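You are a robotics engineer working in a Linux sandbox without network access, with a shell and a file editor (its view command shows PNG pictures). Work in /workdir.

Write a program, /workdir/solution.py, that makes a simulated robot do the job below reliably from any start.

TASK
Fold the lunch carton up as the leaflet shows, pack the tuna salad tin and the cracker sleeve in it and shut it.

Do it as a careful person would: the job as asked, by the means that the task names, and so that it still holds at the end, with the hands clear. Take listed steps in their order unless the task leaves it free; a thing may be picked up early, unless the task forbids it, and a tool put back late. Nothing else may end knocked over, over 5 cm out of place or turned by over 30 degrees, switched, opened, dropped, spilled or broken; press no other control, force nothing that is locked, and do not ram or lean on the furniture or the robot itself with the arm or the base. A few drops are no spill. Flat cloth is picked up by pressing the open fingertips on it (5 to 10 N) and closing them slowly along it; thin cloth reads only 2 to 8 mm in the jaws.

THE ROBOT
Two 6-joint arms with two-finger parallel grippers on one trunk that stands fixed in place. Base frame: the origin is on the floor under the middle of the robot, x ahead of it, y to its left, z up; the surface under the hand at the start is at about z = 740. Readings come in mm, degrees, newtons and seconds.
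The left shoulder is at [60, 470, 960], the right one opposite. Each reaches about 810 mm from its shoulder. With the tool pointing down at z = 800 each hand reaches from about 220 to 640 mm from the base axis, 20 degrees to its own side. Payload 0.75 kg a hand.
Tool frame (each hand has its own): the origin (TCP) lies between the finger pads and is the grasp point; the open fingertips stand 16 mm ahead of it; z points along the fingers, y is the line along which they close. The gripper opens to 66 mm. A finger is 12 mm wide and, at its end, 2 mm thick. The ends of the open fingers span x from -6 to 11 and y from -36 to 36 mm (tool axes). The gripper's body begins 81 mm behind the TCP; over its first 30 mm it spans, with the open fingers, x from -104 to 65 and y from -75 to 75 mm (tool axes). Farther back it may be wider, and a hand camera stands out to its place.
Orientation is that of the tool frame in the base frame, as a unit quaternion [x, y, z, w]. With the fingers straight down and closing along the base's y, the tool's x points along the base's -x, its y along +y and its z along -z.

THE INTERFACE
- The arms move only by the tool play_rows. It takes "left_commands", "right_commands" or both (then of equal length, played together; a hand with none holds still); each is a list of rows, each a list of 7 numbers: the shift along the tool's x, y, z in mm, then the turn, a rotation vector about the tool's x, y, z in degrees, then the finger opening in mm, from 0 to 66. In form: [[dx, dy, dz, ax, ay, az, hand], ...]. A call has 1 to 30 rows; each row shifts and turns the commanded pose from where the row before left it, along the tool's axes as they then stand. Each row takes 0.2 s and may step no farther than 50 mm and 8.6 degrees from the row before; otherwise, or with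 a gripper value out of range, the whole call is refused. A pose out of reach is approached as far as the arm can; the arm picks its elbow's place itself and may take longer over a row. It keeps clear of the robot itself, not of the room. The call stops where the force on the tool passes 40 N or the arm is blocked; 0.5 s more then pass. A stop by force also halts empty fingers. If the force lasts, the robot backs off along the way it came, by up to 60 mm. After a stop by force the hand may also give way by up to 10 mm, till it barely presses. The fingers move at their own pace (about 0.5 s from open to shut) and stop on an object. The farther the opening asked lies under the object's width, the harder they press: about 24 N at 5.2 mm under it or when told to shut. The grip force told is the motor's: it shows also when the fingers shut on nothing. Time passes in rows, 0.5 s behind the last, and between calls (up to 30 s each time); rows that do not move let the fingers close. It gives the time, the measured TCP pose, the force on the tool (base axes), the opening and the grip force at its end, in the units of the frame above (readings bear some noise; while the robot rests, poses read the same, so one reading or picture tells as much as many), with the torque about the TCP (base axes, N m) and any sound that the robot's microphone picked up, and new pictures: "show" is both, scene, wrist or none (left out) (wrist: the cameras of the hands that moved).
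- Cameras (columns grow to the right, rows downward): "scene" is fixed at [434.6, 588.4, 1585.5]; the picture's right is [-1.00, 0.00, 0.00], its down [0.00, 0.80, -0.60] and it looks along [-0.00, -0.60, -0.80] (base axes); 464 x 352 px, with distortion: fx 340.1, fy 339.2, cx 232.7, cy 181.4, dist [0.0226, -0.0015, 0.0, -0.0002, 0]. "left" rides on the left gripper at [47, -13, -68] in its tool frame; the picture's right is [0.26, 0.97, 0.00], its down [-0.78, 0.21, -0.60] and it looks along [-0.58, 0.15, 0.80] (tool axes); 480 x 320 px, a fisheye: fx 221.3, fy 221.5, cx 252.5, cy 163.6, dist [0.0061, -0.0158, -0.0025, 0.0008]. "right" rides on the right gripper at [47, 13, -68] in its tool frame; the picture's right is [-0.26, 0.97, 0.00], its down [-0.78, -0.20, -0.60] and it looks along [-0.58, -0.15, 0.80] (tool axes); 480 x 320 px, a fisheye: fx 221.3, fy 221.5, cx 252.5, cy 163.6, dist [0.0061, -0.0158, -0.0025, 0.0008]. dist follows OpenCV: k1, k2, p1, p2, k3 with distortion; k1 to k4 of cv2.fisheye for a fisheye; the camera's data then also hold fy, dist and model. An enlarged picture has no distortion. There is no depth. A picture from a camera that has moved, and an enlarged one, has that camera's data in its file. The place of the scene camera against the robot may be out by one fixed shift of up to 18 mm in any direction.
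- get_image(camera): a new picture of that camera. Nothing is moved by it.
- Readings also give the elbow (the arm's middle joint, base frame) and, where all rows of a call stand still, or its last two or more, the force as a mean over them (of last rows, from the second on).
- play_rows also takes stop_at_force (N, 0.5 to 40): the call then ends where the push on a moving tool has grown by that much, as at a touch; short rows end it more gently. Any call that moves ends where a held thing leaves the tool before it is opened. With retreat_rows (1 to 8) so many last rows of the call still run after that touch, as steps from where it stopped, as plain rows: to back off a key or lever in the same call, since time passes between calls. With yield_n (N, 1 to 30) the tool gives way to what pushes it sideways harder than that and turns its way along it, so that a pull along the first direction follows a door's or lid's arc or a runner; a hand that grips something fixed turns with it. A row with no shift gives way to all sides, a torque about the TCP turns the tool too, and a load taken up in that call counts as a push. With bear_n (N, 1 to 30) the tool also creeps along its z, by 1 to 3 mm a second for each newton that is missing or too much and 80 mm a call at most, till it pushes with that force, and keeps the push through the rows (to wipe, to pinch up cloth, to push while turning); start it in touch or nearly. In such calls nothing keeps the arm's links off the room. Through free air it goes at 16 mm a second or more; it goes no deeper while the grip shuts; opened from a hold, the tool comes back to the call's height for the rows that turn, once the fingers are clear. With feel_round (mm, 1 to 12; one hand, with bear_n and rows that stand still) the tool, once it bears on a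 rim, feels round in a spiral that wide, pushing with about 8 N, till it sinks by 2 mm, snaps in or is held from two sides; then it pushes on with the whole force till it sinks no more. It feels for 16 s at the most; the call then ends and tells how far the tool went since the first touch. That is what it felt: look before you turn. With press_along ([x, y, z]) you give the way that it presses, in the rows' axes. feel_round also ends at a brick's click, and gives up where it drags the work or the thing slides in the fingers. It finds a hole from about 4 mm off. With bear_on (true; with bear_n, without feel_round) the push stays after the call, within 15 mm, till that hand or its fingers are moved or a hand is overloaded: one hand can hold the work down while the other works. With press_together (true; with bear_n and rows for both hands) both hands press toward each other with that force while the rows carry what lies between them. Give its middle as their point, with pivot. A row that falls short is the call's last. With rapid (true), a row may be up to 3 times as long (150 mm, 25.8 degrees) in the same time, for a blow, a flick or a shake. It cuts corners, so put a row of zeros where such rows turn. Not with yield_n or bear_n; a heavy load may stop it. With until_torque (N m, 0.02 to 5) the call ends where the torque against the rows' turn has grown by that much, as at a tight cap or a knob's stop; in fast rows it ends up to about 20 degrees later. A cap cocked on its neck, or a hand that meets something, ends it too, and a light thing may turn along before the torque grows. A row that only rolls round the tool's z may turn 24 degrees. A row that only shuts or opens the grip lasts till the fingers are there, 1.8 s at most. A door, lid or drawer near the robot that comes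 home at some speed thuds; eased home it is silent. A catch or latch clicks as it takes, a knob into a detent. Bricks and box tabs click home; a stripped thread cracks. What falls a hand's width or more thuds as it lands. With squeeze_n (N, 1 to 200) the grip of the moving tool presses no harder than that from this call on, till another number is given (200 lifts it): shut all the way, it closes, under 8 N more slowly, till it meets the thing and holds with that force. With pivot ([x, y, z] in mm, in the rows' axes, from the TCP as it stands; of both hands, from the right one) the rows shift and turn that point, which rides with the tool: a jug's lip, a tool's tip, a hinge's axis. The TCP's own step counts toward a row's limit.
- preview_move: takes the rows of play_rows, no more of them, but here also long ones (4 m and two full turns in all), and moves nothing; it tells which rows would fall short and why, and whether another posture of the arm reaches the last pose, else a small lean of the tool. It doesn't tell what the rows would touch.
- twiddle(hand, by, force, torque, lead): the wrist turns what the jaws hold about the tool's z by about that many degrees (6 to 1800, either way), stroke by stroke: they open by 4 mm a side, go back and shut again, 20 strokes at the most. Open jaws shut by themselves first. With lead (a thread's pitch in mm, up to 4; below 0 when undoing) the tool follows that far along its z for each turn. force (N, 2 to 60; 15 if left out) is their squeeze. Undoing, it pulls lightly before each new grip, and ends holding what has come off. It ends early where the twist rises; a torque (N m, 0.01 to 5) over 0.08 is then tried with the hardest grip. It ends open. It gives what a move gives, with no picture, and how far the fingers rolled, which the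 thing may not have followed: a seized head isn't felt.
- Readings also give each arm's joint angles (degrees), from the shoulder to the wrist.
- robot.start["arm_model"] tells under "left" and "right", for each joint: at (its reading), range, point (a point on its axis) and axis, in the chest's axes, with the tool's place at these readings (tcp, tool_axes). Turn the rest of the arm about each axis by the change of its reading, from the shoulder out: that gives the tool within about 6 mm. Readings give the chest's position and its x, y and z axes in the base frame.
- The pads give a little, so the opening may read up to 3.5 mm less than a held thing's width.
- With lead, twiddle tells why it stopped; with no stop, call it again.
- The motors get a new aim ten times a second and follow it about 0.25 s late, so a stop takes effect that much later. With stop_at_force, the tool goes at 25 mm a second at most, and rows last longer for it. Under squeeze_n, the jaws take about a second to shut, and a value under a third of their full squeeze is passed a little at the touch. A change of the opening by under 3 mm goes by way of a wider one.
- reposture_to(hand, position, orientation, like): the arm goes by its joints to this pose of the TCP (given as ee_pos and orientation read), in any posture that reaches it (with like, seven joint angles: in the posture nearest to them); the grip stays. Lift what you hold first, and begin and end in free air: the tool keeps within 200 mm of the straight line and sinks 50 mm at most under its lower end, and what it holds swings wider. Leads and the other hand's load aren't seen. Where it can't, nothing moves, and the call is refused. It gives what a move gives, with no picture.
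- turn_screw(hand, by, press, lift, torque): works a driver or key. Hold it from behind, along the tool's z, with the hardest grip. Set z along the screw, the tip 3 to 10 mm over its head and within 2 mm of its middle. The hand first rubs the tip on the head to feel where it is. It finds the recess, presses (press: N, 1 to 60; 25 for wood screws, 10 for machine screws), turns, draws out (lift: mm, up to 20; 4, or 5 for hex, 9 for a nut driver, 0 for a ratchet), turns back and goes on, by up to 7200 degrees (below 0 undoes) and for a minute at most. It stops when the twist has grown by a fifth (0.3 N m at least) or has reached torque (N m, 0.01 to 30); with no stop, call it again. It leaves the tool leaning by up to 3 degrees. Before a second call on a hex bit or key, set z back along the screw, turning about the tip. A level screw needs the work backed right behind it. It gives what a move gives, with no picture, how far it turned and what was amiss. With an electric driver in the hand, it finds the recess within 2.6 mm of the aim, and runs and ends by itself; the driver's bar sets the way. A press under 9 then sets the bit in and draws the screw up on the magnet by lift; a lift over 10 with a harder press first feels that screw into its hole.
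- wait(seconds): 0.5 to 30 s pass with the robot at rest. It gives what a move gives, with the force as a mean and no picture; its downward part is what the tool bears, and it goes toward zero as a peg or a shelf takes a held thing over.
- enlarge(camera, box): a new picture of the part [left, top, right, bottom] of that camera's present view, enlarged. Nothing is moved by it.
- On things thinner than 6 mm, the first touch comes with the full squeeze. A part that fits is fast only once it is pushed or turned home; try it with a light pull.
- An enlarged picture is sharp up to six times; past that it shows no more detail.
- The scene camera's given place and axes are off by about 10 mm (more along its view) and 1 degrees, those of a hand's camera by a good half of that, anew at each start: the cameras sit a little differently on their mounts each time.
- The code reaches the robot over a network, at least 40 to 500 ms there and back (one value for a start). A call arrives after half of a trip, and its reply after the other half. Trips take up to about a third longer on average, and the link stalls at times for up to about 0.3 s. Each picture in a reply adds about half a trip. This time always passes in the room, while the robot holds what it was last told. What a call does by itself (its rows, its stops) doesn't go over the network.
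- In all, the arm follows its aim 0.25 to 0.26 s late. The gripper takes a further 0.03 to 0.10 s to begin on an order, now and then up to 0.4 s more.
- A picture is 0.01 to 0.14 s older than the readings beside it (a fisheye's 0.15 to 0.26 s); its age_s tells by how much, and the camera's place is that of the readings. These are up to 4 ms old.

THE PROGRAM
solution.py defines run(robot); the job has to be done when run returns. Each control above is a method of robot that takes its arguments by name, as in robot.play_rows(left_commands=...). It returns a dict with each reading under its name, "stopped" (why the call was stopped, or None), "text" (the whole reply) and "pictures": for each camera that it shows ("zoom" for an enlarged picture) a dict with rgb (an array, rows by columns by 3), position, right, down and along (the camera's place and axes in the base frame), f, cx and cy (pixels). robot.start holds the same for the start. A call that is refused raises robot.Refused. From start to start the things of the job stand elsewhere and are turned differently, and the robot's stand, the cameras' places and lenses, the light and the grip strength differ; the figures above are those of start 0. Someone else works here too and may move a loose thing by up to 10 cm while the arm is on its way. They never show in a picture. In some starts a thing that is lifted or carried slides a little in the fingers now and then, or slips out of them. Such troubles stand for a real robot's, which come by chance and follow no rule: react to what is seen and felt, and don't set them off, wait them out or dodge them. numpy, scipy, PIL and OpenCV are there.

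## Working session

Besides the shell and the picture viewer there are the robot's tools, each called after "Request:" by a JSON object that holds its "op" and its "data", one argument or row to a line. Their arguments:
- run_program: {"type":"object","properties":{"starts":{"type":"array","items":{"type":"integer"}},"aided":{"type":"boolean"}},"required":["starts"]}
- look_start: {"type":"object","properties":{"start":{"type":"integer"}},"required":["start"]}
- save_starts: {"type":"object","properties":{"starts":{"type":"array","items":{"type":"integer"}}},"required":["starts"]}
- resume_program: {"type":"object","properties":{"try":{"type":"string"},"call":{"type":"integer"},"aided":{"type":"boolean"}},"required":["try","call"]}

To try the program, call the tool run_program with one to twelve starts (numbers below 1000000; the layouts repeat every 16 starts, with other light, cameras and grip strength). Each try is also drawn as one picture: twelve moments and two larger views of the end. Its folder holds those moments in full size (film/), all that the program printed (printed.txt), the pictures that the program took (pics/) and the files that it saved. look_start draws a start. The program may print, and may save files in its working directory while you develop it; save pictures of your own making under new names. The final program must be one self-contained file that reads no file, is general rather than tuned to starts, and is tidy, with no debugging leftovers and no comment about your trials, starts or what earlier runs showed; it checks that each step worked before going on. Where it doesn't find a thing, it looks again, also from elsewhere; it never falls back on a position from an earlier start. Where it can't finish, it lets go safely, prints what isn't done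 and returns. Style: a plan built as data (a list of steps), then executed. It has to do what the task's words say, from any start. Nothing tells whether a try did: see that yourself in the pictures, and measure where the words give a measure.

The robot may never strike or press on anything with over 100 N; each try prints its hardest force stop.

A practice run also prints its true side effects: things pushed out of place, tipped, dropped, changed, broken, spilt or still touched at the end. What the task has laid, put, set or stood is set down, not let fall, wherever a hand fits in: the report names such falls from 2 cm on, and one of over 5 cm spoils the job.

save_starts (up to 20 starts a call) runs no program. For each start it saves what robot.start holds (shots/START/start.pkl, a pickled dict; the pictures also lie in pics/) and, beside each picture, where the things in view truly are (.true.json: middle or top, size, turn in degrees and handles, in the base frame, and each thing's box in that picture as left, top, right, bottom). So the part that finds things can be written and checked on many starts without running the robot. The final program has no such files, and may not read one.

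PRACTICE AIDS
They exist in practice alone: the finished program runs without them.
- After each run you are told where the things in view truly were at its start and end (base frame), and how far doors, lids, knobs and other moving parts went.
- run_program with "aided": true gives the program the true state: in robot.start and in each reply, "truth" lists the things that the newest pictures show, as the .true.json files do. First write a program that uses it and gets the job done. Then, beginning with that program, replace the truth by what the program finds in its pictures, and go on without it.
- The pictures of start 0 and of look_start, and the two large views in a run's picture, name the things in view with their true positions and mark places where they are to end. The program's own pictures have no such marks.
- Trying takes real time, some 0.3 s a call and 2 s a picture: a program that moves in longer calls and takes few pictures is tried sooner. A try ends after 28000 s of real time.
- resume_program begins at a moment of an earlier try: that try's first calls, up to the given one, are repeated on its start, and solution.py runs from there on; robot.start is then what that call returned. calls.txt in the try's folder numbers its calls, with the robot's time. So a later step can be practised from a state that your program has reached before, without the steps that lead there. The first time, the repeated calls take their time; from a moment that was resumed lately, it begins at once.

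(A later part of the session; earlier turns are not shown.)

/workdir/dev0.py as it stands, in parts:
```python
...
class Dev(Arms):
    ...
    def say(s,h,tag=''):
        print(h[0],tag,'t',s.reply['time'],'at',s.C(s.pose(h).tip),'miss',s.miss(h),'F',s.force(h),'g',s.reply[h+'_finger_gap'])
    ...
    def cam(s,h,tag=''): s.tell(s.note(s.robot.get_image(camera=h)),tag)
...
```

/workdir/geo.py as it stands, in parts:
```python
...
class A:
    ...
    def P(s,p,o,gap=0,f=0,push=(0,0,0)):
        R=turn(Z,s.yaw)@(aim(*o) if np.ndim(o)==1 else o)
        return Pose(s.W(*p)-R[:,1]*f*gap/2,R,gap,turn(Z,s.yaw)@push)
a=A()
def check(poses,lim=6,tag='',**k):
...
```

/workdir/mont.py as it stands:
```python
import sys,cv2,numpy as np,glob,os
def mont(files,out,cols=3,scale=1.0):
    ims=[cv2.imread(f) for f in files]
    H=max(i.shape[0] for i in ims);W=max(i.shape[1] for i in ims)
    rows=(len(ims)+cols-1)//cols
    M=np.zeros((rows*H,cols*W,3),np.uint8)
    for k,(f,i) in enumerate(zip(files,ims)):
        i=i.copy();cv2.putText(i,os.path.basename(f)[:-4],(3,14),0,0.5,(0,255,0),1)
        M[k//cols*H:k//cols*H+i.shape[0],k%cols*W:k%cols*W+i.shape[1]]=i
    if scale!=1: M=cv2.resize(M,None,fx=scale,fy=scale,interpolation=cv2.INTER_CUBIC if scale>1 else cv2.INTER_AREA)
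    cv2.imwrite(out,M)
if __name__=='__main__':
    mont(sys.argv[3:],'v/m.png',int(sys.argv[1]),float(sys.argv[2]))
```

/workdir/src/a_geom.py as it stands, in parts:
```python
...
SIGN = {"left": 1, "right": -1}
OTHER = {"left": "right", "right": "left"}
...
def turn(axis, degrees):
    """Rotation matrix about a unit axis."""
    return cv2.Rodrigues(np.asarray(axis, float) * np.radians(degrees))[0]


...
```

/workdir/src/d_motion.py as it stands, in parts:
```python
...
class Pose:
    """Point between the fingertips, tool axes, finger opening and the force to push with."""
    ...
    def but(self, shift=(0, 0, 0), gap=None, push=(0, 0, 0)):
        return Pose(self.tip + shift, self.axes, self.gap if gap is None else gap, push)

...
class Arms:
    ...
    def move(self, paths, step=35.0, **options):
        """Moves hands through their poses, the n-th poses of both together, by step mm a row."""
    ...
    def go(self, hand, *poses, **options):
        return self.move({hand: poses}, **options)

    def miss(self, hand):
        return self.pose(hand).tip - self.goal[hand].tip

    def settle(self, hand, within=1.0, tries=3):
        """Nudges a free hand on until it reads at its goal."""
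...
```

```bash
cd /workdir && cat geo.py g1.py e.py; cat lastrun.sh; cat tools.py; cat vis0.py
```

```text
exec(open('src/a_geom.py').read());exec(open('src/b_carton.py').read());exec(open('src/d_motion.py').read())
from scipy.spatial import cKDTree
from scipy.ndimage import distance_transform_edt as edt
np.set_printoptions(precision=1,suppress=True,linewidth=200)
DIST=[edt(BLANK!=k+1)/2 for k in range(len(NAMES))]
def loft(secs,st=2.):
    secs=np.array(secs,float);P=[]
    ds=np.linspace(secs[0,0],secs[-1,0],int((secs[-1,0]-secs[0,0])/st)+1)
    for d in ds:
        x0,x1,y0,y1=[np.interp(d,secs[:,0],secs[:,i]) for i in range(1,5)]
        xs=np.linspace(x0,x1,int((x1-x0)/st)+2);ys=np.linspace(y0,y1,int((y1-y0)/st)+2)
        P+=[(x-2,y,-d) for x in xs for y in ys if x in(x0,x1) or y in(y0,y1) or d in(ds[0],ds[-1])]
    return np.array(P)
FING=loft([(0,-3,7,0,2),(45,-20,15,2.5,22),(55,-27,20,3,27),(65,-32,25,3.7,27),(75,-25,24,4,27),(92,-20,20,4,27)])
RAIL=loft([(92,-26,26,-75,75),(120,-26,26,-75,75)],4);BODY=loft([(120,-30,30,-35,35),(230,-30,30,-35,35)],6)
HOUS=np.r_[loft([(110,-112,-60,-22,22),(155,-112,-60,-22,22)],4),loft([(125,-60,-30,-10,10),(150,-60,-30,-10,10)],4)]
CAM=loft([(84,42,65,-12,12),(112,42,65,-12,12)],4)
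def parts(h,p):
    f=FING+[0,p.gap/2,0];t=f[:,2]>-8
    D={'tip+':f[t],'tip-':f[t]*[1,-1,1],'f+':f[~t],'f-':f[~t]*[1,-1,1],'rail':RAIL,'body':BODY,'hous':HOUS,'cam':CAM-[0,13*SIGN[h],0]}
    return {k:v@p.axes.T+p.tip for k,v in D.items()}
SHORT=dict(F='front',B='back',L='lid',T='tuck',**{s[0]+k:s+' '+n for s in HANDS for k,n in dict(fe='front ear',be='back ear',ow='outer',wt='top',iw='inner',lw='wing').items()})
def angs(**k):
    a=np.zeros(len(NAMES))
    for n,v in k.items(): a[NAMES.index(SHORT[n])]=v
    return a
class A:
    c=np.array([370,0,740.]);yaw=0
    def W(s,u,v,z): return s.c+turn(Z,s.yaw)@[u,v,z]
    def P(s,p,o,gap=0,f=0,push=(0,0,0)):
        R=turn(Z,s.yaw)@(aim(*o) if np.ndim(o)==1 else o)
        return Pose(s.W(*p)-R[:,1]*f*gap/2,R,gap,turn(Z,s.yaw)@push)
a=A()
def check(poses,lim=6,tag='',**k):
    R,S=panel_frames(angs(**k),turn(Z,a.yaw),a.c);out=[];PP={h:parts(h,p) for h,p in poses.items()};inv={v:k for k,v in SHORT.items()}
    for h,p in poses.items():
        q=inverse(h,p.tip-p.axes@FINGERTIP,p.axes);out.append(h[0].upper()+(' UNREACH' if q is None else str(q[2:].round().astype(int).tolist())))
        for n,P in PP[h].items():
            if P[:,2].min()-740<lim: out.append(f'{n}/table {P[:,2].min()-740:.0f}')
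            ds=np.hypot(np.maximum(P[:,0]-150,0),np.maximum(P[:,2]-890,0)).min()
            if ds<45: out.append(f'{n}/stand {ds:.0f}')
            for j in range(len(NAMES)):
                L=(P-S[j])@R[j];d=np.hypot(DIST[j][blank_cells(L)],np.maximum(abs(L[:,2]-1.45)-1.45,0)).min()
                if d<lim and not (abs(R[j][2,2])>.999 and abs(S[j][2]-740)<1): out.append(f'{n}/{inv.get(NAMES[j])} {d:.0f}')
    if len(poses)>1:
        T=cKDTree(np.vstack(list(PP['right'].values())));d,n=min((T.query(P[::3])[0].min(),n) for n,P in PP['left'].items());out.append(f'hands {n} {d:.0f}')
    print(tag,', '.join(out))
def draw(frames):
    rows=[]
    for poses,k in frames:
        R,S=panel_frames(angs(**k),turn(Z,a.yaw),a.c);ims=[]
        for A_,B_ in (((0,-1,0),(0,0,-1)),((1,0,0),(0,0,-1)),((0,-1,0),(-1,0,0))):
            im=np.full((330,460,3),255,np.uint8);M=np.array([A_,B_]).T;o=[230,310 if B_[2] else 200]
            px=lambda P:np.rint((P-a.c)@M*1.1+o).astype(np.int32)
            for h,p in poses.items():
                for P in parts(h,p).values(): cv2.polylines(im,[cv2.convexHull(px(P))],True,(200,0,0) if h=='left' else (0,140,0))
            for j,pn in enumerate(PANELS.values()): cv2.polylines(im,[px(np.c_[np.array(pn[3]),np.full(len(pn[3]),1.45)]@R[j].T+S[j])],True,(0,0,220))
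            ims.append(im)
        rows.append(np.hstack(ims))
    cv2.imwrite('v/m.png',np.vstack(rows))
exec(open('geo.py').read());exec(open('s1.py').read())
h='left'
for lean,r,v,tt,off in ((55,42,72,55,-15),(60,42,72,55,-15),(65,45,70,60,-15)):
    print(lean,r,v,tt,off)
    p=wallp(a,h,1,tt,r,v,tt,66,off=off,lean=lean)
    for b in (70,50,30,10,0): check({h:p.back(b)},tag=b,F=80,B=33)
    for t in (65,90,120,130,135): check({h:wallp(a,h,1,t,r,v,t,3,lean=lean)},tag=t,F=80,B=t,lim=8)
def run(robot):
    a=Dev(robot);P=a.P;h='left';e=-1;r=42;v=70
    a.move({'left':[P((-60,180,120),(-90,45,0),66)],'right':[P((0,-40,120),(90,35,0),10)]})
    hold(a,'right',(10,45),(90,45,0),10,22)
    for k in range(3):
        if a.ang['F']<18: scoop(a,'left',-1,65,62.2)
    crease(a,'left',-1,135)
    a.go(h,a.goal[h].but(gap=60));a.cam(h,'rel')
    def over(th):
        a.go(h,wallp(a,h,e,80,r,v,80,60));a.go(h,a.goal[h].but(gap=0))
        a.go(h,*[wallp(a,h,e,t,r,v,t,0) for t in np.linspace(90,th,5)],step=10)
    for w in (0,0,30,0):
        over(135)
        if w: robot.wait(seconds=w)
        a.cam(h,'held %d'%w)
        a.go(h,*[wallp(a,h,e,t,r,v,t,0) for t in np.linspace(125,80,5)],step=10)
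        a.go(h,a.goal[h].but(gap=60));a.cam(h,'rel');robot.wait(seconds=20);a.cam(h,'rel 20')
    for th in (150,162,174):
        over(135);o='right'
        Q=lambda t,off,F=0: a.P(np.array([-48.9,-30,1.45])+50*rad(e,t)-off*rad(e,t+90),(90,25,0),0,push=(0,0,-F))
        a.go(o,Q(135,40).but((0,0,40)),Q(135,20));a.go(o,Q(135,4),Q(135,4,8),step=5)
        a.go(h,a.goal[h].but(gap=14));a.go(h,a.goal[h].back(80),step=12);a.go(h,a.goal[h].but((0,0,40)))
        a.go(o,*[Q(t,4,8) for t in np.linspace(140,th,4)],step=5);a.say(o);a.cam(o,'pressed')
        a.go(o,*[Q(t,4,3) for t in np.linspace(th,120,4)],Q(100,6),Q(80,10),step=5);a.go(o,a.goal[o].but((0,0,40)),P((0,-200,150),(90,30,0)));a.look('rel');robot.wait(seconds=20);a.look('rel 20')
        a.go(h,wallp(a,h,e,80,r,v,80,60).back(80))
    robot.wait(seconds=30);robot.wait(seconds=30);a.look('rel 80')
ls -d runs/*/ | sort | tail -1
import numpy as np,cv2,json
from scipy.spatial.transform import Rotation as Rot
def loadpic(p):
    c={k:(np.array(v,float) if isinstance(v,list) else v) for k,v in json.load(open(p+'.json')).items()}
    c['rgb']=cv2.imread(p+'.png')[...,::-1].copy(); return c
def proj(c,P):
    d=np.asarray(P,float)-c['position']; x,y,z=d@c['right'],d@c['down'],d@c['along']
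    fy=c.get('fy',c['f'])
    if c.get('model')=='fisheye':
        r=np.hypot(x,y)+1e-9;t=np.arctan2(r,z);k=c['dist'];t=t*(1+k[0]*t**2+k[1]*t**4+k[2]*t**6+k[3]*t**8); return np.stack([c['cx']+c['f']*t*x/r,c['cy']+fy*t*y/r],-1)
    x,y=x/z,y/z
    if 'dist' in c:
        k=c['dist'];r2=x*x+y*y;s=1+k[0]*r2+k[1]*r2*r2+k[4]*r2**3
        x,y=x*s+2*k[2]*x*y+k[3]*(r2+2*x*x),y*s+k[2]*(r2+2*y*y)+2*k[3]*x*y
    return np.stack([c['cx']+c['f']*x,c['cy']+fy*y],-1)
def rect(c,O,A,B,ar,br,s,grid=10):
    a=np.arange(ar[0],ar[1],1/s);b=np.arange(br[0],br[1],1/s)
    P=np.array(O)+a[None,:,None]*np.array(A)+b[:,None,None]*np.array(B)
    m=proj(c,P).astype(np.float32)
    im=cv2.remap(c['rgb'][...,::-1].copy(),m[...,0],m[...,1],cv2.INTER_CUBIC)
    if grid:
        ov=im.copy()
        for x in range(-1000,1000,grid):
            if ar[0]<=x<ar[1]: cv2.line(ov,(int((x-ar[0])*s),0),(int((x-ar[0])*s),5000),(255,0,0) if x%50==0 else (0,200,0),1)
            if br[0]<=x<br[1]: cv2.line(ov,(0,int((x-br[0])*s)),(5000,int((x-br[0])*s)),(255,0,0) if x%50==0 else (0,200,0),1)
        im=cv2.addWeighted(im,.65,ov,.35,0)
        for x in range(-1000,1000,50):
            if ar[0]<=x<ar[1]: cv2.putText(im,str(x),(int((x-ar[0])*s),12),0,.45,(0,0,255),1)
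            if br[0]<=x<br[1]: cv2.putText(im,str(x),(0,int((x-br[0])*s)),0,.45,(0,0,255),1)
    return im
exec(open('src/a_geom.py').read())
HALF=1.45
def mirror(p): return p+[(u,-v) for u,v in p[::-1]]
def panels():
    P={'floor':(None,(0,0),Y,mirror([(-48.9,83.3),(48.9,83.3)])),
       'front':('floor',(-48.9,0),Y,mirror([(-100.5,0.01),(-102,5.3),(-105.7,9.1),(-111,10.5),(-111,80),(-48.9,80)])),
       'back':('floor',(48.9,0),-Y,mirror([(48.9,80),(112.4,80)])),
       'lid':('back',(112.4,0),-Y,mirror([(112.4,72),(206.4,72)])),
       'tuck':('lid',(206.4,0),-Y,mirror([(206.4,68),(241,68),(249.4,66.3),(256.6,61.6),(261.3,54.4),(263,46)]))}
    for n,s in SIGN.items():
        ear=[(52,80),(52,120),(56,124),(94,124),(108.5,99),(110,80)]
        for k,(par,v,o) in {'front ear':('front',80,[(-u,v) for u,v in ear]),'back ear':('back',80,ear),
          'outer':('floor',83.3,[(-48.9,83.3),(-50,88),(-50,146.4),(50,146.4),(50,88),(48.9,83.3)]),
          'top':(n+' outer',146.4,[(-46,146.4),(-46,153.1),(46,153.1),(46,146.4)]),
          'inner':(n+' top',153.1,[(-46,153.1),(-44,212),(-11,212),(-9,215),(9,215),(11,212),(44,212),(46,153.1)]),
          'wing':('lid',72,[(115,72),(117,84),(124,97),(137,112),(154.5,125),(181,125),(200,72)])}.items():
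            P[n+' '+k]=(par,(0,s*v),s*X,[(u,s*w) for u,w in o])
    return P
P=panels()
from tools import proj
lab=np.zeros((1000,900),np.uint8)
for i,(n,p) in enumerate(P.items()): cv2.fillPoly(lab,[np.round((np.array(p[3])+[150,250])*2).astype(np.int32)],i+1)
S=[];SEG=[]
def addseg(n,a,b,nn):
    L=np.linalg.norm(b-a);t=(b-a)/L
    if L<7: return
    for s in np.linspace(2.5,L-2.5,max(int(L/4),1)):
        q=a+t*s;o=np.round((q+nn*1.1+[150,250])*2).astype(int)
        if n=='slot' or lab[o[1],o[0]]==0: S.append([*q,*t,*nn,len(SEG)])
    SEG.append((n,a,b))
for n,p in P.items():
    o=np.array(p[3],float);sg=np.sign(cv2.contourArea(o.astype(np.float32),True))
    for a,b in zip(o,np.roll(o,-1,0)):
        t=unit(b-a);addseg(n,a,b,sg*np.array([t[1],-t[0]]))
for s in (1,-1):
    addseg('slot',np.array([-10.5,74.5*s]),np.array([10.5,74.5*s]),np.array([0,s]));addseg('slot',np.array([-10.5,79.5*s]),np.array([10.5,79.5*s]),np.array([0,-s]))
S=np.array(S)
def pert(c,x,piv):
    R=turn(x[3:6],1);d=dict(c);d['position']=piv+R@(c['position']-piv)+x[:3]
    for k in('right','down','along'): d[k]=R@c[k]
    return d
def samp(im,xy):
    sh=xy.shape[:-1];m=xy.reshape(sh[0],-1,2).astype(np.float32)
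    return cv2.remap(im,m[...,0],m[...,1],cv2.INTER_LINEAR).reshape(*sh,-1)
def fit(c,pos,yaw,piv,x=None):
    Rc=turn(Z,yaw);z0=np.zeros((len(S),1))
    Pw=np.c_[S[:,:2],z0+2*HALF]@Rc.T+[*pos,740];T=np.c_[S[:,2:4],z0]@Rc.T;N=np.c_[S[:,4:6],z0]@Rc.T
    rgb=c['rgb'].astype(np.float32);L=np.log(cv2.GaussianBlur(rgb,(0,0),.7)+12)
    dark=cv2.dilate(cv2.morphologyEx(((rgb[...,0]-rgb[...,2]<22)&(rgb[...,0]<110)).astype(np.uint8),cv2.MORPH_OPEN,np.ones((6,6))),np.ones((7,7)))
    ok=cv2.erode(np.pad(1-dark,1),np.ones((5,5)))[1:-1,1:-1].astype(np.float32)
    F=L[...,1]*3-L[...,0]*2
    gx=cv2.Sobel(F,cv2.CV_32F,1,0)/8*ok;gy=cv2.Sobel(F,cv2.CV_32F,0,1)/8*ok;G=np.dstack([gx,gy])
    def geo(x):
        cc=pert(c,x,piv);p=proj(cc,Pw);t=unit(proj(cc,Pw+T)-p);n=np.c_[t[:,1],-t[:,0]];k=((proj(cc,Pw+N)-p)*n).sum(1);n*=np.sign(k)[:,None];return p,t,n,abs(k)
    def refine(x,sigs):
        for sig in sigs:
            p,t,n,k=geo(x);r=np.arange(-3*sig-1,3*sig+1.1,.5 if sig<3 else 1)
            g=sum(-(samp(G,p[:,None]+r[None,:,None]*n[:,None]+a*t[:,None])*n[:,None]).sum(-1) for a in(-1.5,0,1.5))/3
            g=np.maximum(g,0);lk=(g/.02)**(2 if sig>1.6 else 3)
            if sig>1.6: lk=lk/(1+lk/9)
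            w=lk*np.exp(-r**2/2/sig**2);W=w.sum(1)*(r[1]-r[0]);d=(w*r).sum(1)/(w.sum(1)+1e-9);wt=W/(W+3)
            J=np.stack([((proj(pert(c,x+e*.05,piv),Pw)-p)*n).sum(1)/.05 for e in np.eye(6)],1)
            pr=np.diag(1/np.array([12,12,12,3,3,3.])**2)*sig**2*2
            dx=np.zeros(6)
            for _ in range(3):
                w2=wt/(1+((d-J@dx)/sig*2)**2)
                dx=np.linalg.solve(J.T@(J*w2[:,None])+pr,J.T@(w2*d)-pr@x)
            x=x+dx*(1.4 if sig>1.6 else 1)
        return x,w2.sum(),samp(ok,p[:,None]).sum(),(d-J@dx)/k,w2,J,k
    rng=np.random.default_rng(0);C=[]
    Gb=cv2.GaussianBlur(G/(np.linalg.norm(G,axis=-1,keepdims=True)+.03),(0,0),2.5)
    p,t,n,k=geo(np.zeros(6));J2=np.stack([(proj(pert(c,e*.05,piv),Pw)-p)/.05 for e in np.eye(6)],0)
    xs=rng.normal(size=(4000,6))*[8,8,8,2.5,2.5,2.5]*(1 if c.get('model')=='fisheye' else [1.5,1.5,1.5,.3,.3,.4])
    sc=-(samp(Gb,p[None,::3]+np.einsum('ab,bcd->acd',xs,J2[:,::3]))*n[None,::3]).sum((1,2))
    best=max((refine(xs[i],[5,4,4,3,3,2,2,1.5]) for i in np.argsort(-sc)[:5]),key=lambda r:r[1])
    return refine(best[0],[3,2,2,1.5,1.5,1.2,1.2,1.2]),Pw
```

View /workdir/start0/pics/000_scene.png

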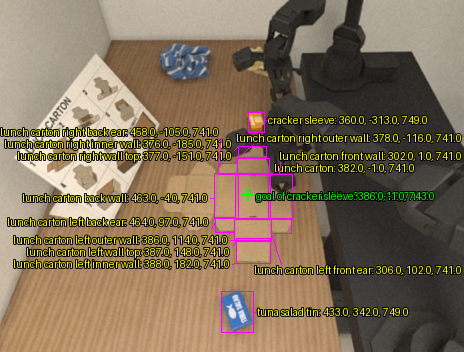

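```bash
cd /workdir && ls runs; ls v | head -50; ls runs/022*; cat shots/0/pics/*scene*.true.json | head -c 9000; cat cal.txt
```

```text
002_start1
003_start1
004_start1
005_start1
006_start0
007_start0
008_start0
009_start0
010_start0
011_start0
011_start1
011_start7
012_start0
013_start0
014_start0
015_start0
016_start0
016_start1
017_start0
018_start0
019_start0
020_start0
021_start0
022_start0
all.png
m.png
s0.png
calls.txt
film
film.png
pics
printed.txt
solution.py
{"time_s": 0.0, "things": [{"name": "lunch carton", "centre": [382.0, -1.0, 741.0], "size": [166.0, 98.0, 3.0], "yaw": -92.0, "tilt": 0, "foot_top_z": [740.0, 743.0], "box": [235, 173, 270, 219]}, {"name": "tuna salad tin", "centre": [433.0, 342.0, 749.0], "size": [82.0, 52.0, 18.0], "yaw": -69.0, "tilt": 0, "foot_top_z": [740.0, 758.0], "box": [221, 291, 253, 332]}, {"name": "lunch carton inside", "top": [386.0, -1.0, 743.0], "size": [122.0, 71.0], "yaw": -92.0}, {"name": "cracker sleeve", "centre": [360.0, -313.0, 749.0], "size": [80.0, 48.0, 18.0], "yaw": -81.0, "tilt": 0, "foot_top_z": [740.0, 758.0], "box": [248, 112, 264, 132]}, {"name": "lunch carton left front ear", "centre": [306.0, 102.0, 741.0], "handles": [[311.0, 118.0, 741.0]], "moves": "turns", "axis": [1.0, -0.03, 0.0], "pivot": [303.0, 81.0, 741.0], "now": -0.0, "shut_open": [90.0, 0.0], "box": [271, 218, 291, 233]}, {"name": "lunch carton left outer wall", "centre": [386.0, 114.0, 741.0], "moves": "turns", "axis": [1.0, -0.03, 0.0], "pivot": [385.0, 82.0, 741.0], "now": -0.0, "shut_open": [90.0, 0.0], "box": [234, 218, 271, 240]}, {"name": "lunch carton left wall top", "centre": [387.0, 148.0, 741.0], "moves": "turns", "axis": [1.0, -0.03, 0.0], "pivot": [387.0, 145.0, 741.0], "now": -0.0, "shut_open": [90.0, 0.0], "box": [236, 238, 270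, 241]}, {"name": "lunch carton left inner wall", "centre": [388.0, 182.0, 741.0], "handles": [[389.0, 206.0, 741.0]], "moves": "turns", "axis": [1.0, -0.03, 0.0], "pivot": [387.0, 152.0, 741.0], "now": -0.0, "shut_open": [90.0, 0.0], "box": [236, 240, 270, 263]}, {"name": "lunch carton right wall top", "centre": [377.0, -151.0, 741.0], "moves": "turns", "axis": [-1.0, 0.03, 0.0], "pivot": [377.0, -148.0, 741.0], "now": -0.0, "shut_open": [90.0, 0.0], "box": [238, 157, 266, 158]}, {"name": "lunch carton right front ear", "centre": [300.0, -100.0, 741.0], "handles": [[303.0, -116.0, 741.0]], "moves": "turns", "axis": [-1.0, 0.03, 0.0], "pivot": [298.0, -79.0, 741.0], "now": -0.0, "shut_open": [90.0, 0.0]}, {"name": "lunch carton right inner wall", "centre": [376.0, -185.0, 741.0], "handles": [[375.0, -208.0, 741.0]], "moves": "turns", "axis": [-1.0, 0.03, 0.0], "pivot": [377.0, -154.0, 741.0], "now": -0.0, "shut_open": [90.0, 0.0], "box": [238, 146, 266, 157]}, {"name": "lunch carton right outer wall", "centre": [378.0, -116.0, 741.0], "moves": "turns", "axis": [-1.0, 0.03, 0.0], "pivot": [379.0, -85.0, 741.0], "now": -0.0, "shut_open": [90.0, 0.0], "box": [237, 158, 269, 174]}, {"name": "lunch carton front wall", "centre": [302.0, 1.0, 741.0], "moves": "turns", "axis": [0.03, 1.0, 0.0], "pivot": [333.0, 0.0, 741.0], "now": 0.0, "shut_open": [90.0, 0.0], "box": [268, 174, 292, 219]}, {"name": "lunch carton left back ear", "centre": [464.0, 97.0, 741.0], "handles": [[461.0, 113.0, 741.0]], "moves": "turns", "axis": [1.0, -0.03, 0.0], "pivot": [466.0, 76.0, 741.0], "now": 0.0, "shut_open": [90.0, 0.0], "box": [215, 217, 234, 232]}, {"name": "lunch carton right back ear", "centre": [458.0, -105.0, 741.0], "handles": [[454.0, -121.0, 741.0]], "moves": "turns", "axis": [-1.0,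 0.03, 0.0], "pivot": [461.0, -84.0, 741.0], "now": 0.0, "shut_open": [90.0, 0.0], "box": [218, 163, 237, 174]}, {"name": "lunch carton back wall", "centre": [463.0, -4.0, 741.0], "moves": "turns", "axis": [-0.03, -1.0, 0.0], "pivot": [431.0, -3.0, 741.0], "now": -0.0, "shut_open": [90.0, 0.0], "box": [214, 173, 238, 218]}]}{(0, 'left'): [0.41, -0.2, -0.21, -1.54, 1.44, 1.28, -5.95, -6.52, -7.14, 0.13, -0.33, 0.18, 3.67, 0.86, -2.03], (0, 'right'): [0.22, -0.19, -0.03, -0.53, 1.9, -1.75, 2.0, -5.47, 2.04, 0.17, -0.38, -0.03, 5.76, 2.87, -3.36], (1, 'left'): [0.93, -0.52, -0.11, -3.58, 1.46, 1.41, 1.3, -1.25, -0.7, 0.37, -0.14, 0.1, 3.9, 3.02, -2.87], (1, 'right'): [0.13, 0.04, 0.01, -1.12, 0.13, 0.57, -0.02, 1.36, -6.15, 0.36, -0.02, 0.03, -0.77, 3.78, -1.36], (7, 'left'): [0.73, -0.24, 0.52, -2.1, -2.4, 3.56, 0.04, 0.57, 1.62, 0.12, 0.2, 0.23, -6.27, -0.87, -0.14], (7, 'right'): [-0.41, -0.17, 0.3, 0.86, -0.53, -1.25, 4.62, 3.46, -9.83, -0.67, 0.01, -0.09, -1.23, 1.6, -1.28]}
```

View /workdir/runs/021_start0/film.png

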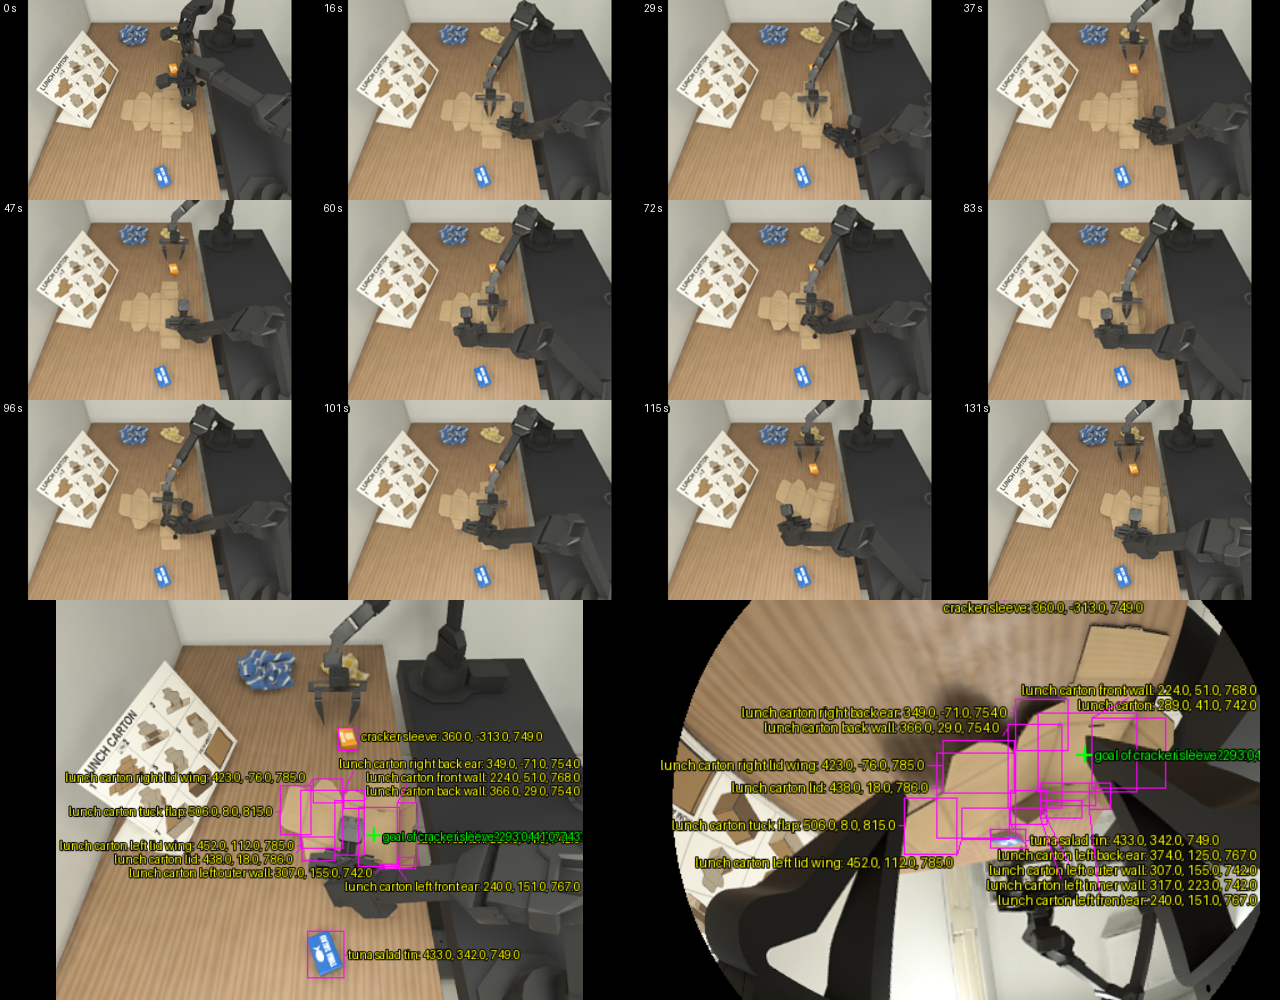

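```bash
cd /workdir && cat runs/021_start0/printed.txt; sed -n '/^def run/,$p' runs/021_start0/solution.py; ls pics runs/002_start1/pics runs/003_start1/pics
```

```text
r hold t 10.6 at [12.  46.6  5.8] miss [2.  1.6 0.8] F [-3.4 -4.  23.5] g 10.0
l touch t 17.8 at [-80.2  64.9   9.8] miss [ 1.4 -0.2 -0.5] F [-2.5  5.9 12.9] g 66.0
l push t 19.0 at [-78.8  65.2   9.7] miss [-0.2  0.2 -0.1] F [-15.1   8.2  12.3] g 66.0
l 75 t 23.5 at [-41.1  65.1  43.4] miss [-5.   0.3 -1.1] F [-13.7   7.9  15.1] g 66.1
  LOOK  [382.8  -1. ] -1.9 0 F=69
  LOOK rel [383.  -1.] -2.1 0 F=33
l in t 30.9 at [-73.6  70.6  36.8] miss [-1.8  0.7  0.1] F [-1.7  2.3  3.6] g 66.0
  LOOK  [383.  -1.] -2.1 0 F=33
l grip t 33.9 at [-65.4  68.6  41.2] miss [-2.2 -1.3  0.3] F [-3.2 -0.9 -3.9] g 2.4
  LOOK  [383.  -1.] -2.1 0 F=69
l over t 41.8 at [-14.7  71.3  33. ] miss [4.6 1.1 1.9] F [-5.4  2.9  3.9] g 2.5
  LOOK  [389.    0.9] -1.2 1 F=132
  LOOK  [389.    0.9] -1.2 1 F=132
  LOOK rel [390.8   0.8] -1.1 0 F=70 lbe=1 low=1 rbe=1
  LOOK  [390.8   0.8] -1.1 0 F=70 lbe=1 low=1 rbe=1
r hold t 57.2 at [-10.4  75.1   5.4] miss [-0.4  0.1  0.4] F [-5.6 -8.5 24.9] g 0.0
l touch t 63.5 at [82.1 92.6 10.6] miss [2.8 0.5 0.3] F [-5.2  2.9  7.3] g 65.6
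l push t 64.8 at [78.2 93.4 10.7] miss [1.8 1.3 0.1] F [18.2 -2.  -3.4] g 66.0
l 75 t 74.3 at [16.  89.9 25.3] miss [-19.   -1.8 -17.6] F [ 3.6 -2.8 -1.3] g 65.8
  LOOK  [395.    2.7] 0.7 0 B=14 F=66 L=-1 lbe=5 lfe=-1 llw=1 rbe=1
  LOOK rel [395.   3.] 0.8 0 B=14 F=66 L=-1 lbe=5 lfe=-1 llw=1 rbe=1
l touch t 87.4 at [79.1 93.8 10.4] miss [-0.3  1.8  0.1] F [-8.4  6.   9.1] g 65.0
l push t 88.7 at [73.1 93.8 11. ] miss [-3.3  1.8  0.6] F [13.   0.2 -0.8] g 66.0
l 75 t 98.5 at [15.7 92.1 24.7] miss [-19.4  -0.2 -18. ] F [ 4.  -2.4  0.5] g 65.5
  LOOK  [395.    4.2] 1.3 0 B=24 F=66 L=-1 lbe=84 lfe=-1 llw=1 rbe=1 row=1
  LOOK rel [395.    4.2] 1.3 0 B=22 F=66 L=-1 lbe=47 lfe=-1 llw=1 rbe=1 row=1
l in t 108.8 at [83.8 76.7 30.8] miss [ 1.8  6.8 -0.1] F [-7.8  7.4  4.2] g 65.8
  LOOK  [395.   4.] 0.8 0 B=10 F=66 L=-1 lbe=44 lfe=-1 llw=-2 row=1
l grip t 111.7 at [80.2 80.6 50.8] miss [16.7 10.9  9.9] F [12.6  1.1 -1.1] g 6.2
  LOOK  [393.8   3.7] 0.4 0 B=56 F=66 L=-3 lbe=17 lfe=-1 llw=-17 row=1
  TEXT ['stopped in row 17 (left hand): the held thing left the tool; the commanded pose is now the measured one']
l over t 118.8 at [34.1 67.7 42.9] miss [0. 0. 0.] F [ 0.1 -0.3  2.5] g 0.0
  LOOK  [299.1  36.7] -12.3 24 B=25 F=66 lbe=44 llw=-1 rbe=1
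  LOOK  [299.1  36.7] -12.3 24 B=25 F=66 lbe=44 llw=-1 rbe=1
  LOOK rel [289.2  41.1] -8.9 0 B=24 F=56 lbe=44 lfe=-1 llw=-1
  LOOK  [289.2  41.1] -8.9 0 B=24 F=56 lbe=44 lfe=-1 llw=-1
def run(robot):
    a=Dev(robot);P=a.P
    a.move({'left':[P((-60,180,120),(-90,45,0),66)],'right':[P((0,-40,120),(90,35,0),10)]})
    hold(a,'right',(10,45),(90,45,0),10,22)
    for k in range(3):
        if a.ang['F']<18: scoop(a,'left',-1,65,62.2)
    crease(a,'left',-1,135);release(a,'left')
    a.move({'left':[P((60,180,120),(-90,45,0),66)],'right':[P((0,-40,120),(90,35,0),10)]})
    hold(a,'right',(-10,75),(90,45,0),0,22)
    for k in range(3):
        if a.ang['B']<18: scoop(a,'left',1,92,60)
    crease(a,'left',1,135);release(a,'left')
pics:

runs/002_start1/pics:
000_left.json
000_left.png
000_right.json
000_right.png
000_scene.json
000_scene.png
001_zoom.json
001_zoom.png
002_zoom.json
002_zoom.png
003_right.json
003_right.png
003_scene.json
003_scene.png
004_zoom.json
004_zoom.png

runs/003_start1/pics:
000_left.json
000_left.png
000_right.json
000_right.png
000_scene.json
000_scene.png
002_right.json
002_right.png
002_scene.json
002_scene.png
003_zoom.json
003_zoom.png
004_zoom.json
004_zoom.png
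005_zoom.json
005_zoom.png
006_zoom.json
006_zoom.png
007_zoom.json
007_zoom.png
008_zoom.json
008_zoom.png
009_zoom.json
009_zoom.png
010_right.json
010_right.png
010_scene.json
010_scene.png
011_zoom.json
011_zoom.png
012_left.json
012_left.png
012_scene.json
012_scene.png
013_zoom.json
013_zoom.png
```

```bash
cd /workdir && python3 mont.py 3 0.9 runs/003_start1/pics/00[3-8]_zoom.png
```

```text
(no output)
```

View /workdir/v/m.png

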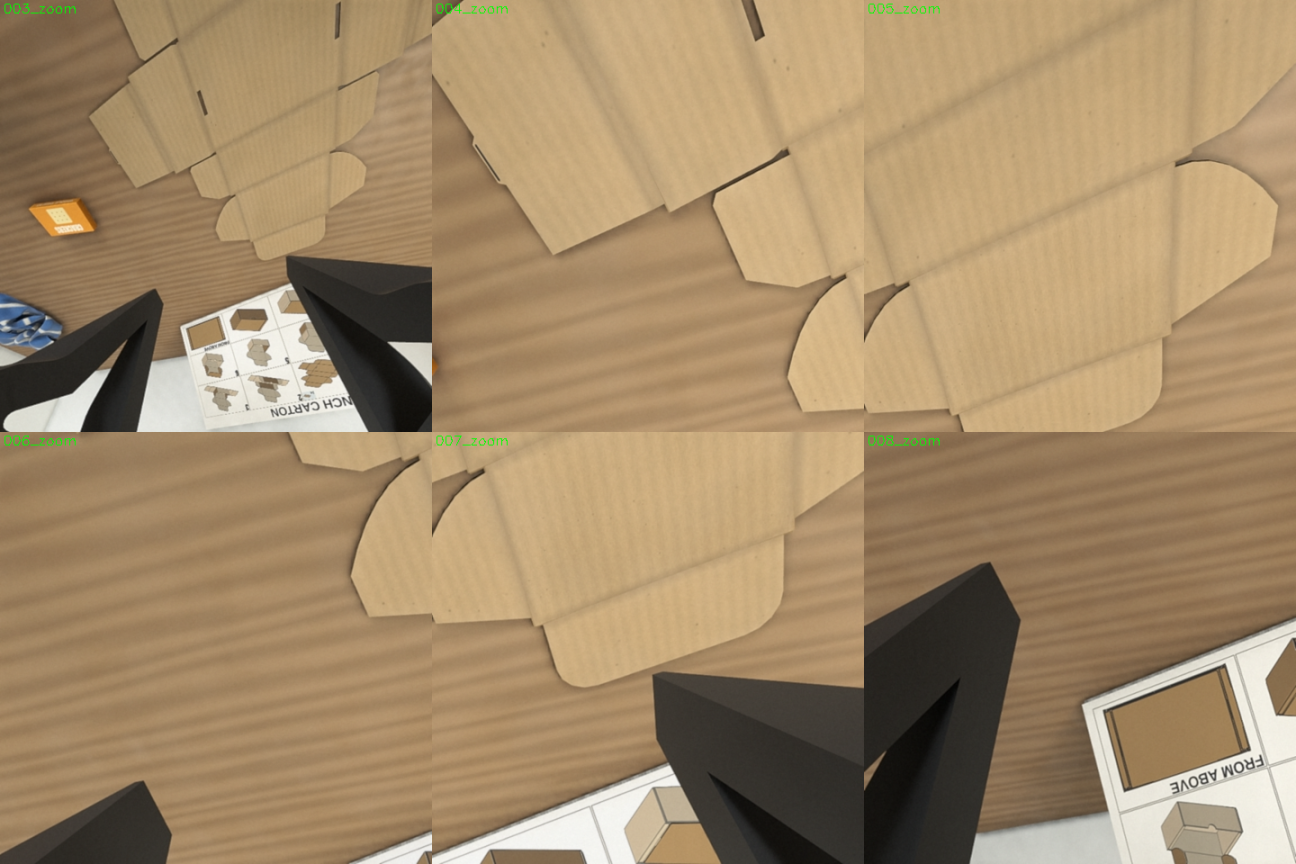

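```bash
cd /workdir && ls runs/004_start1/pics runs/005_start1/pics | grep png | tr '\n' ' '; python3 mont.py 3 0.9 runs/002_start1/pics/00[14]_zoom.png runs/003_start1/pics/01[13]_zoom.png runs/003_start1/pics/009_zoom.png
```

```text
000_left.png 000_right.png 000_scene.png 001_right.png 001_scene.png 002_zoom.png 003_zoom.png 004_zoom.png 005_zoom.png 006_zoom.png 007_zoom.png 008_zoom.png 009_zoom.png 010_zoom.png 000_left.png 000_right.png 000_scene.png 004_zoom.png 005_zoom.png 006_zoom.png 007_zoom.png 008_zoom.png 011_left.png 011_scene.png 014_zoom.png 015_zoom.png 019_zoom.png 020_zoom.png 024_zoom.png 025_zoom.png 028_zoom.png 029_zoom.png 033_zoom.png 034_zoom.png 038_zoom.png 039_zoom.png 
```

View /workdir/v/m.png

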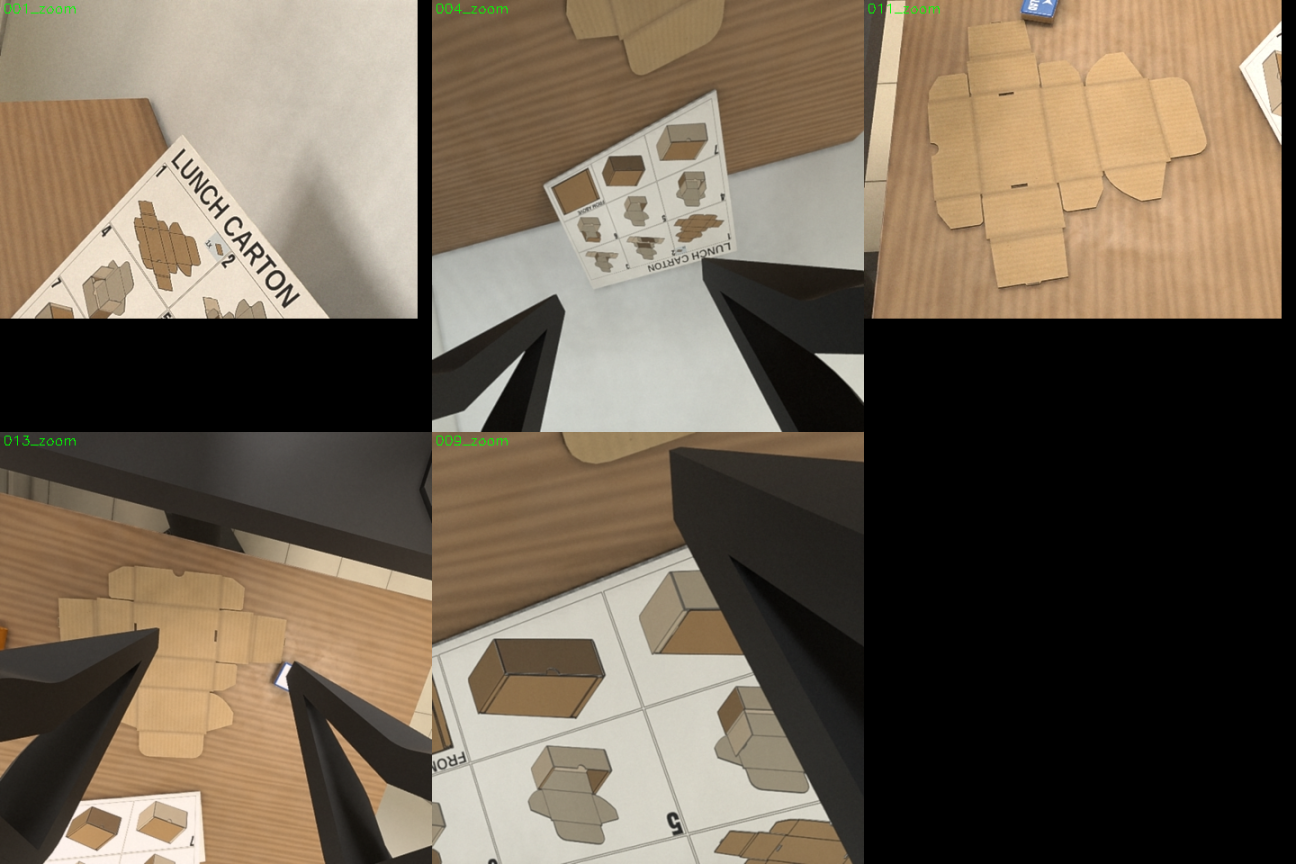

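```bash
cd /workdir
cat > s2.py <<'E'

class Hinge:
    """A crease: a point on it, the panel's way when flat and when square, and the way along it that the hand leans."""
    def __init__(self, point, flat, square, side, facing=1):
        self.point, self.flat, self.square, self.side, self.facing = point, flat, square, side, facing
    def out(self, angle):
        return np.cos(np.radians(angle)) * self.flat + np.sin(np.radians(angle)) * self.square
    def at(self, angle, radius, inward=0.0):
        return self.point + radius * self.out(angle) + inward * self.out(angle + 90)
    def pose(self, point, plane, lean, gap, finger=0, push=(0, 0, 0)):
        c, s = np.cos(np.radians(lean)), np.sin(np.radians(lean))
        z = -c * self.out(plane) - s * self.side
        x = self.facing * (c * self.side - s * self.out(plane))
        return Pose(point - finger * gap / 2 * self.out(plane + 90), np.c_[x, np.cross(z, x), z], gap, push)
def UV(a): return turn(Z,a.yaw)[:,0],turn(Z,a.yaw)[:,1]
def wall(a,h,e,v):
    U,V=UV(a);return Hinge(a.W(e*48.9,v*SIGN[h],1.45),e*U,Z,SIGN[h]*V)
def hold(a,h,p,o,gap=66,F=14):
    q=a.P((*p,5),o,gap);a.go(h,q.but((0,0,80)),q.but((0,0,6)));a.go(h,q,q.but(push=(0,0,-F)),step=4);a.say(h,'hold');a.H=a.goal[h]
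def braced(a,h,ps,step):
    o=OTHER[h];return a.move({h:ps,o:[a.H.but(push=a.H.push-p.push*[.8,.8,0]) for p in ps]},step=step)
def scoop(a,h,H,r,N=12,lean=47,top=75,follow=.6,plane=80):
    W=lambda th,rr,push=(0,0,0): H.pose(H.at(th,rr),plane+follow*th,lean,66,-1,push)
    z0=7*np.sin(np.radians(lean))-2
    p=W(0,r+3).but((0,0,z0))
    a.go(h,p.but((0,0,40)),p.but((0,0,12)));a.settle(h);a.go(h,p,p.but(push=(0,0,-5)),step=3);a.say(h,'touch')
    dz=a.miss(h)[2]+z0
    at=lambda th,lift=4: W(th,r).but(dz*H.out(90+follow*th),push=lift*H.out(th+90)-N*H.out(th))
    braced(a,h,[at(0,-3)]*3,6);a.say(h,'push')
    braced(a,h,[at(t) for t in np.linspace(5,top,8)],8);a.say(h,top)
    braced(a,h,[W(top-30,r+25)],10);a.cam(h,'rel')
def overpose(H,th,r,lean,f=0,edge=62,plane=80):
    pt=H.at(th,edge,-1.5)-(edge-r)*H.out(max(plane,th))
    return H.pose(pt,plane,lean,66,-1,f*H.out(th+90))
def park(a,h): return a.P((0,SIGN[h]*230,150),(-90*SIGN[h],30,0),66)
def tilted(a,t):
    U,V=UV(a);R=turn(V,-t);o=a.W(-48.9,0,1.45)
    return lambda p: Pose(o+R@(p.tip-o),R@p.axes,p.gap,p.push)
E
cat > g1.py <<'E'
exec(open('geo.py').read());exec(open('s2.py').read())
a.c[0]=390
H=wall(a,'left',-1,65);hp=a.P((36,30,5),(90,45,0),10)
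for t in (25,33,60,90,120,160): check({'left':overpose(H,t,48,47),'right':hp},tag=t,F=t)
G=wall(a,'right',-1,40)
for lean in (45,55):
  for t in (88,60,50): check({'right':G.pose(G.at(t,45),t,lean,3)},tag=t,F=t)
B=wall(a,'left',1,70)
for t in (25,30,35): check({'right':G.pose(G.at(50,45),50,50,3),'left':tilted(a,t)(B.pose(B.at(0,42),10,55,66))},tag=t,F=50,lim=20)
for t in (60,90,110): check({'right':G.pose(G.at(88,45),88,50,3),'left':B.pose(B.at(t,42),t,55,3)},tag=t,F=88,B=t,lim=10)
E
python3 g1.py
```

```text
25 L[122, 56, -30, -14], tip-/F 4, f-/F 1, f-/lfe 2, R[77, 66, 34, -98], tip+/table 1, tip-/table 1, hands tip+ 67
33 L[121, 59, -29, -17], tip-/F 4, f-/F 1, f-/lfe 2, R[77, 66, 34, -98], tip+/table 1, tip-/table 1, hands tip+ 64
60 L[118, 70, -28, -28], tip-/F 2, f-/F 1, f-/lfe 2, R[77, 66, 34, -98], tip+/table 1, tip-/table 1, hands tip+ 53
90 L[114, 81, -29, -37], tip-/F 0, f-/F 1, f-/lfe 2, R[77, 66, 34, -98], tip+/table 1, tip-/table 1, hands tip+ 49
120 L[109, 86, -30, -41], tip-/F 0, f-/F 1, f-/lfe 3, R[77, 66, 34, -98], tip+/table 1, tip-/table 1, rail/F 0, hands tip+ 46
160 L[104, 87, -31, -39], tip-/F 0, f-/F 1, f-/lfe 3, R[77, 66, 34, -98], tip+/table 1, tip-/table 1, f+/F 3, cam/F 2, cam/rfe 4, hands tip+ 38
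88 R[111, 89, 29, -125], tip+/F 0, tip-/F 0, f+/F 0, f+/rfe 5, f-/F 0, f-/rfe 5
60 R[124, -11, -28, -33], tip+/F 0, tip-/F 0, f+/F 0, f+/rfe 5, f-/F 0, f-/rfe 5
50 R[126, 5, -37, -52], tip+/F 0, tip-/F 0, f+/F 0, f+/rfe 5, f-/F 0, f-/rfe 5, rail/stand 37, body/stand 17, hous/stand 29
88 R[114, -71, -38, 34], tip+/F 0, tip-/F 0, f+/F 0, f+/rfe 2, f-/F 0, f-/rfe 2
60 R[125, -24, -42, -26], tip+/F 0, tip-/F 0, f+/F 0, f+/rfe 2, f-/F 0, f-/rfe 2
50 R[128, -12, -49, -42], tip+/F 0, tip-/F 0, f+/F 0, f+/rfe 2, f-/F 0, f-/rfe 2, body/stand 34, hous/stand 30
25 R[127, -4, -43, -46], tip+/F 0, tip-/F 0, f+/F 0, f+/rfe 3, f-/F 0, f-/rfe 3, rail/table 19, rail/stand 41, body/stand 25, hous/stand 29, cam/rfe 20, L[54, -70, 85, 61], rail/table 18, hands tip- 178
30 R[127, -4, -43, -46], tip+/F 0, tip-/F 0, f+/F 0, f+/rfe 3, f-/F 0, f-/rfe 3, rail/table 19, rail/stand 41, body/stand 25, hous/stand 29, cam/rfe 20, L[61, -70, 82, 66], hands tip- 175
35 R[127, -4, -43, -46], tip+/F 0, tip-/F 0, f+/F 0, f+/rfe 3, f-/F 0, f-/rfe 3, rail/table 19, rail/stand 41, body/stand 25, hous/stand 29, cam/rfe 20, L[67, -69, 78, 71], hands tip- 172
60 R[113, -79, -33, 43], tip+/F 0, tip-/F 0, f+/F 0, f+/rfe 3, f-/F 0, f-/rfe 3, L[73, -70, 67, 88], tip+/B 0, tip+/lbe 2, tip-/B 0, tip-/lbe 2, f+/B 0, f+/L 6, f+/lbe 0, f+/llw 1, f-/B 0, f-/L 6, f-/lbe 0, f-/llw 1, rail/llw 4, hands tip- 157
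90 R[113, -79, -33, 43], tip+/F 0, tip-/F 0, f+/F 0, f+/rfe 3, f-/F 0, f-/rfe 3, L[97, -86, 45, 129], tip+/B 0, tip+/lbe 2, tip-/B 0, tip-/lbe 2, f+/B 0, f+/L 6, f+/lbe 0, f+/llw 1, f-/B 0, f-/L 6, f-/lbe 0, f-/llw 1, rail/llw 4, hands tip- 140
110 R[113, -79, -33, 43], tip+/F 0, tip-/F 0, f+/F 0, f+/rfe 3, f-/F 0, f-/rfe 3, rail/rlw 0, hous/T 9, L[109, 65, -38, -10], tip+/B 0, tip+/lbe 2, tip-/B 0, tip-/lbe 2, f+/B 0, f+/L 6, f+/lbe 0, f+/llw 1, f-/B 0, f-/L 6, f-/lbe 0, f-/llw 1, rail/llw 4, hands tip- 130
```

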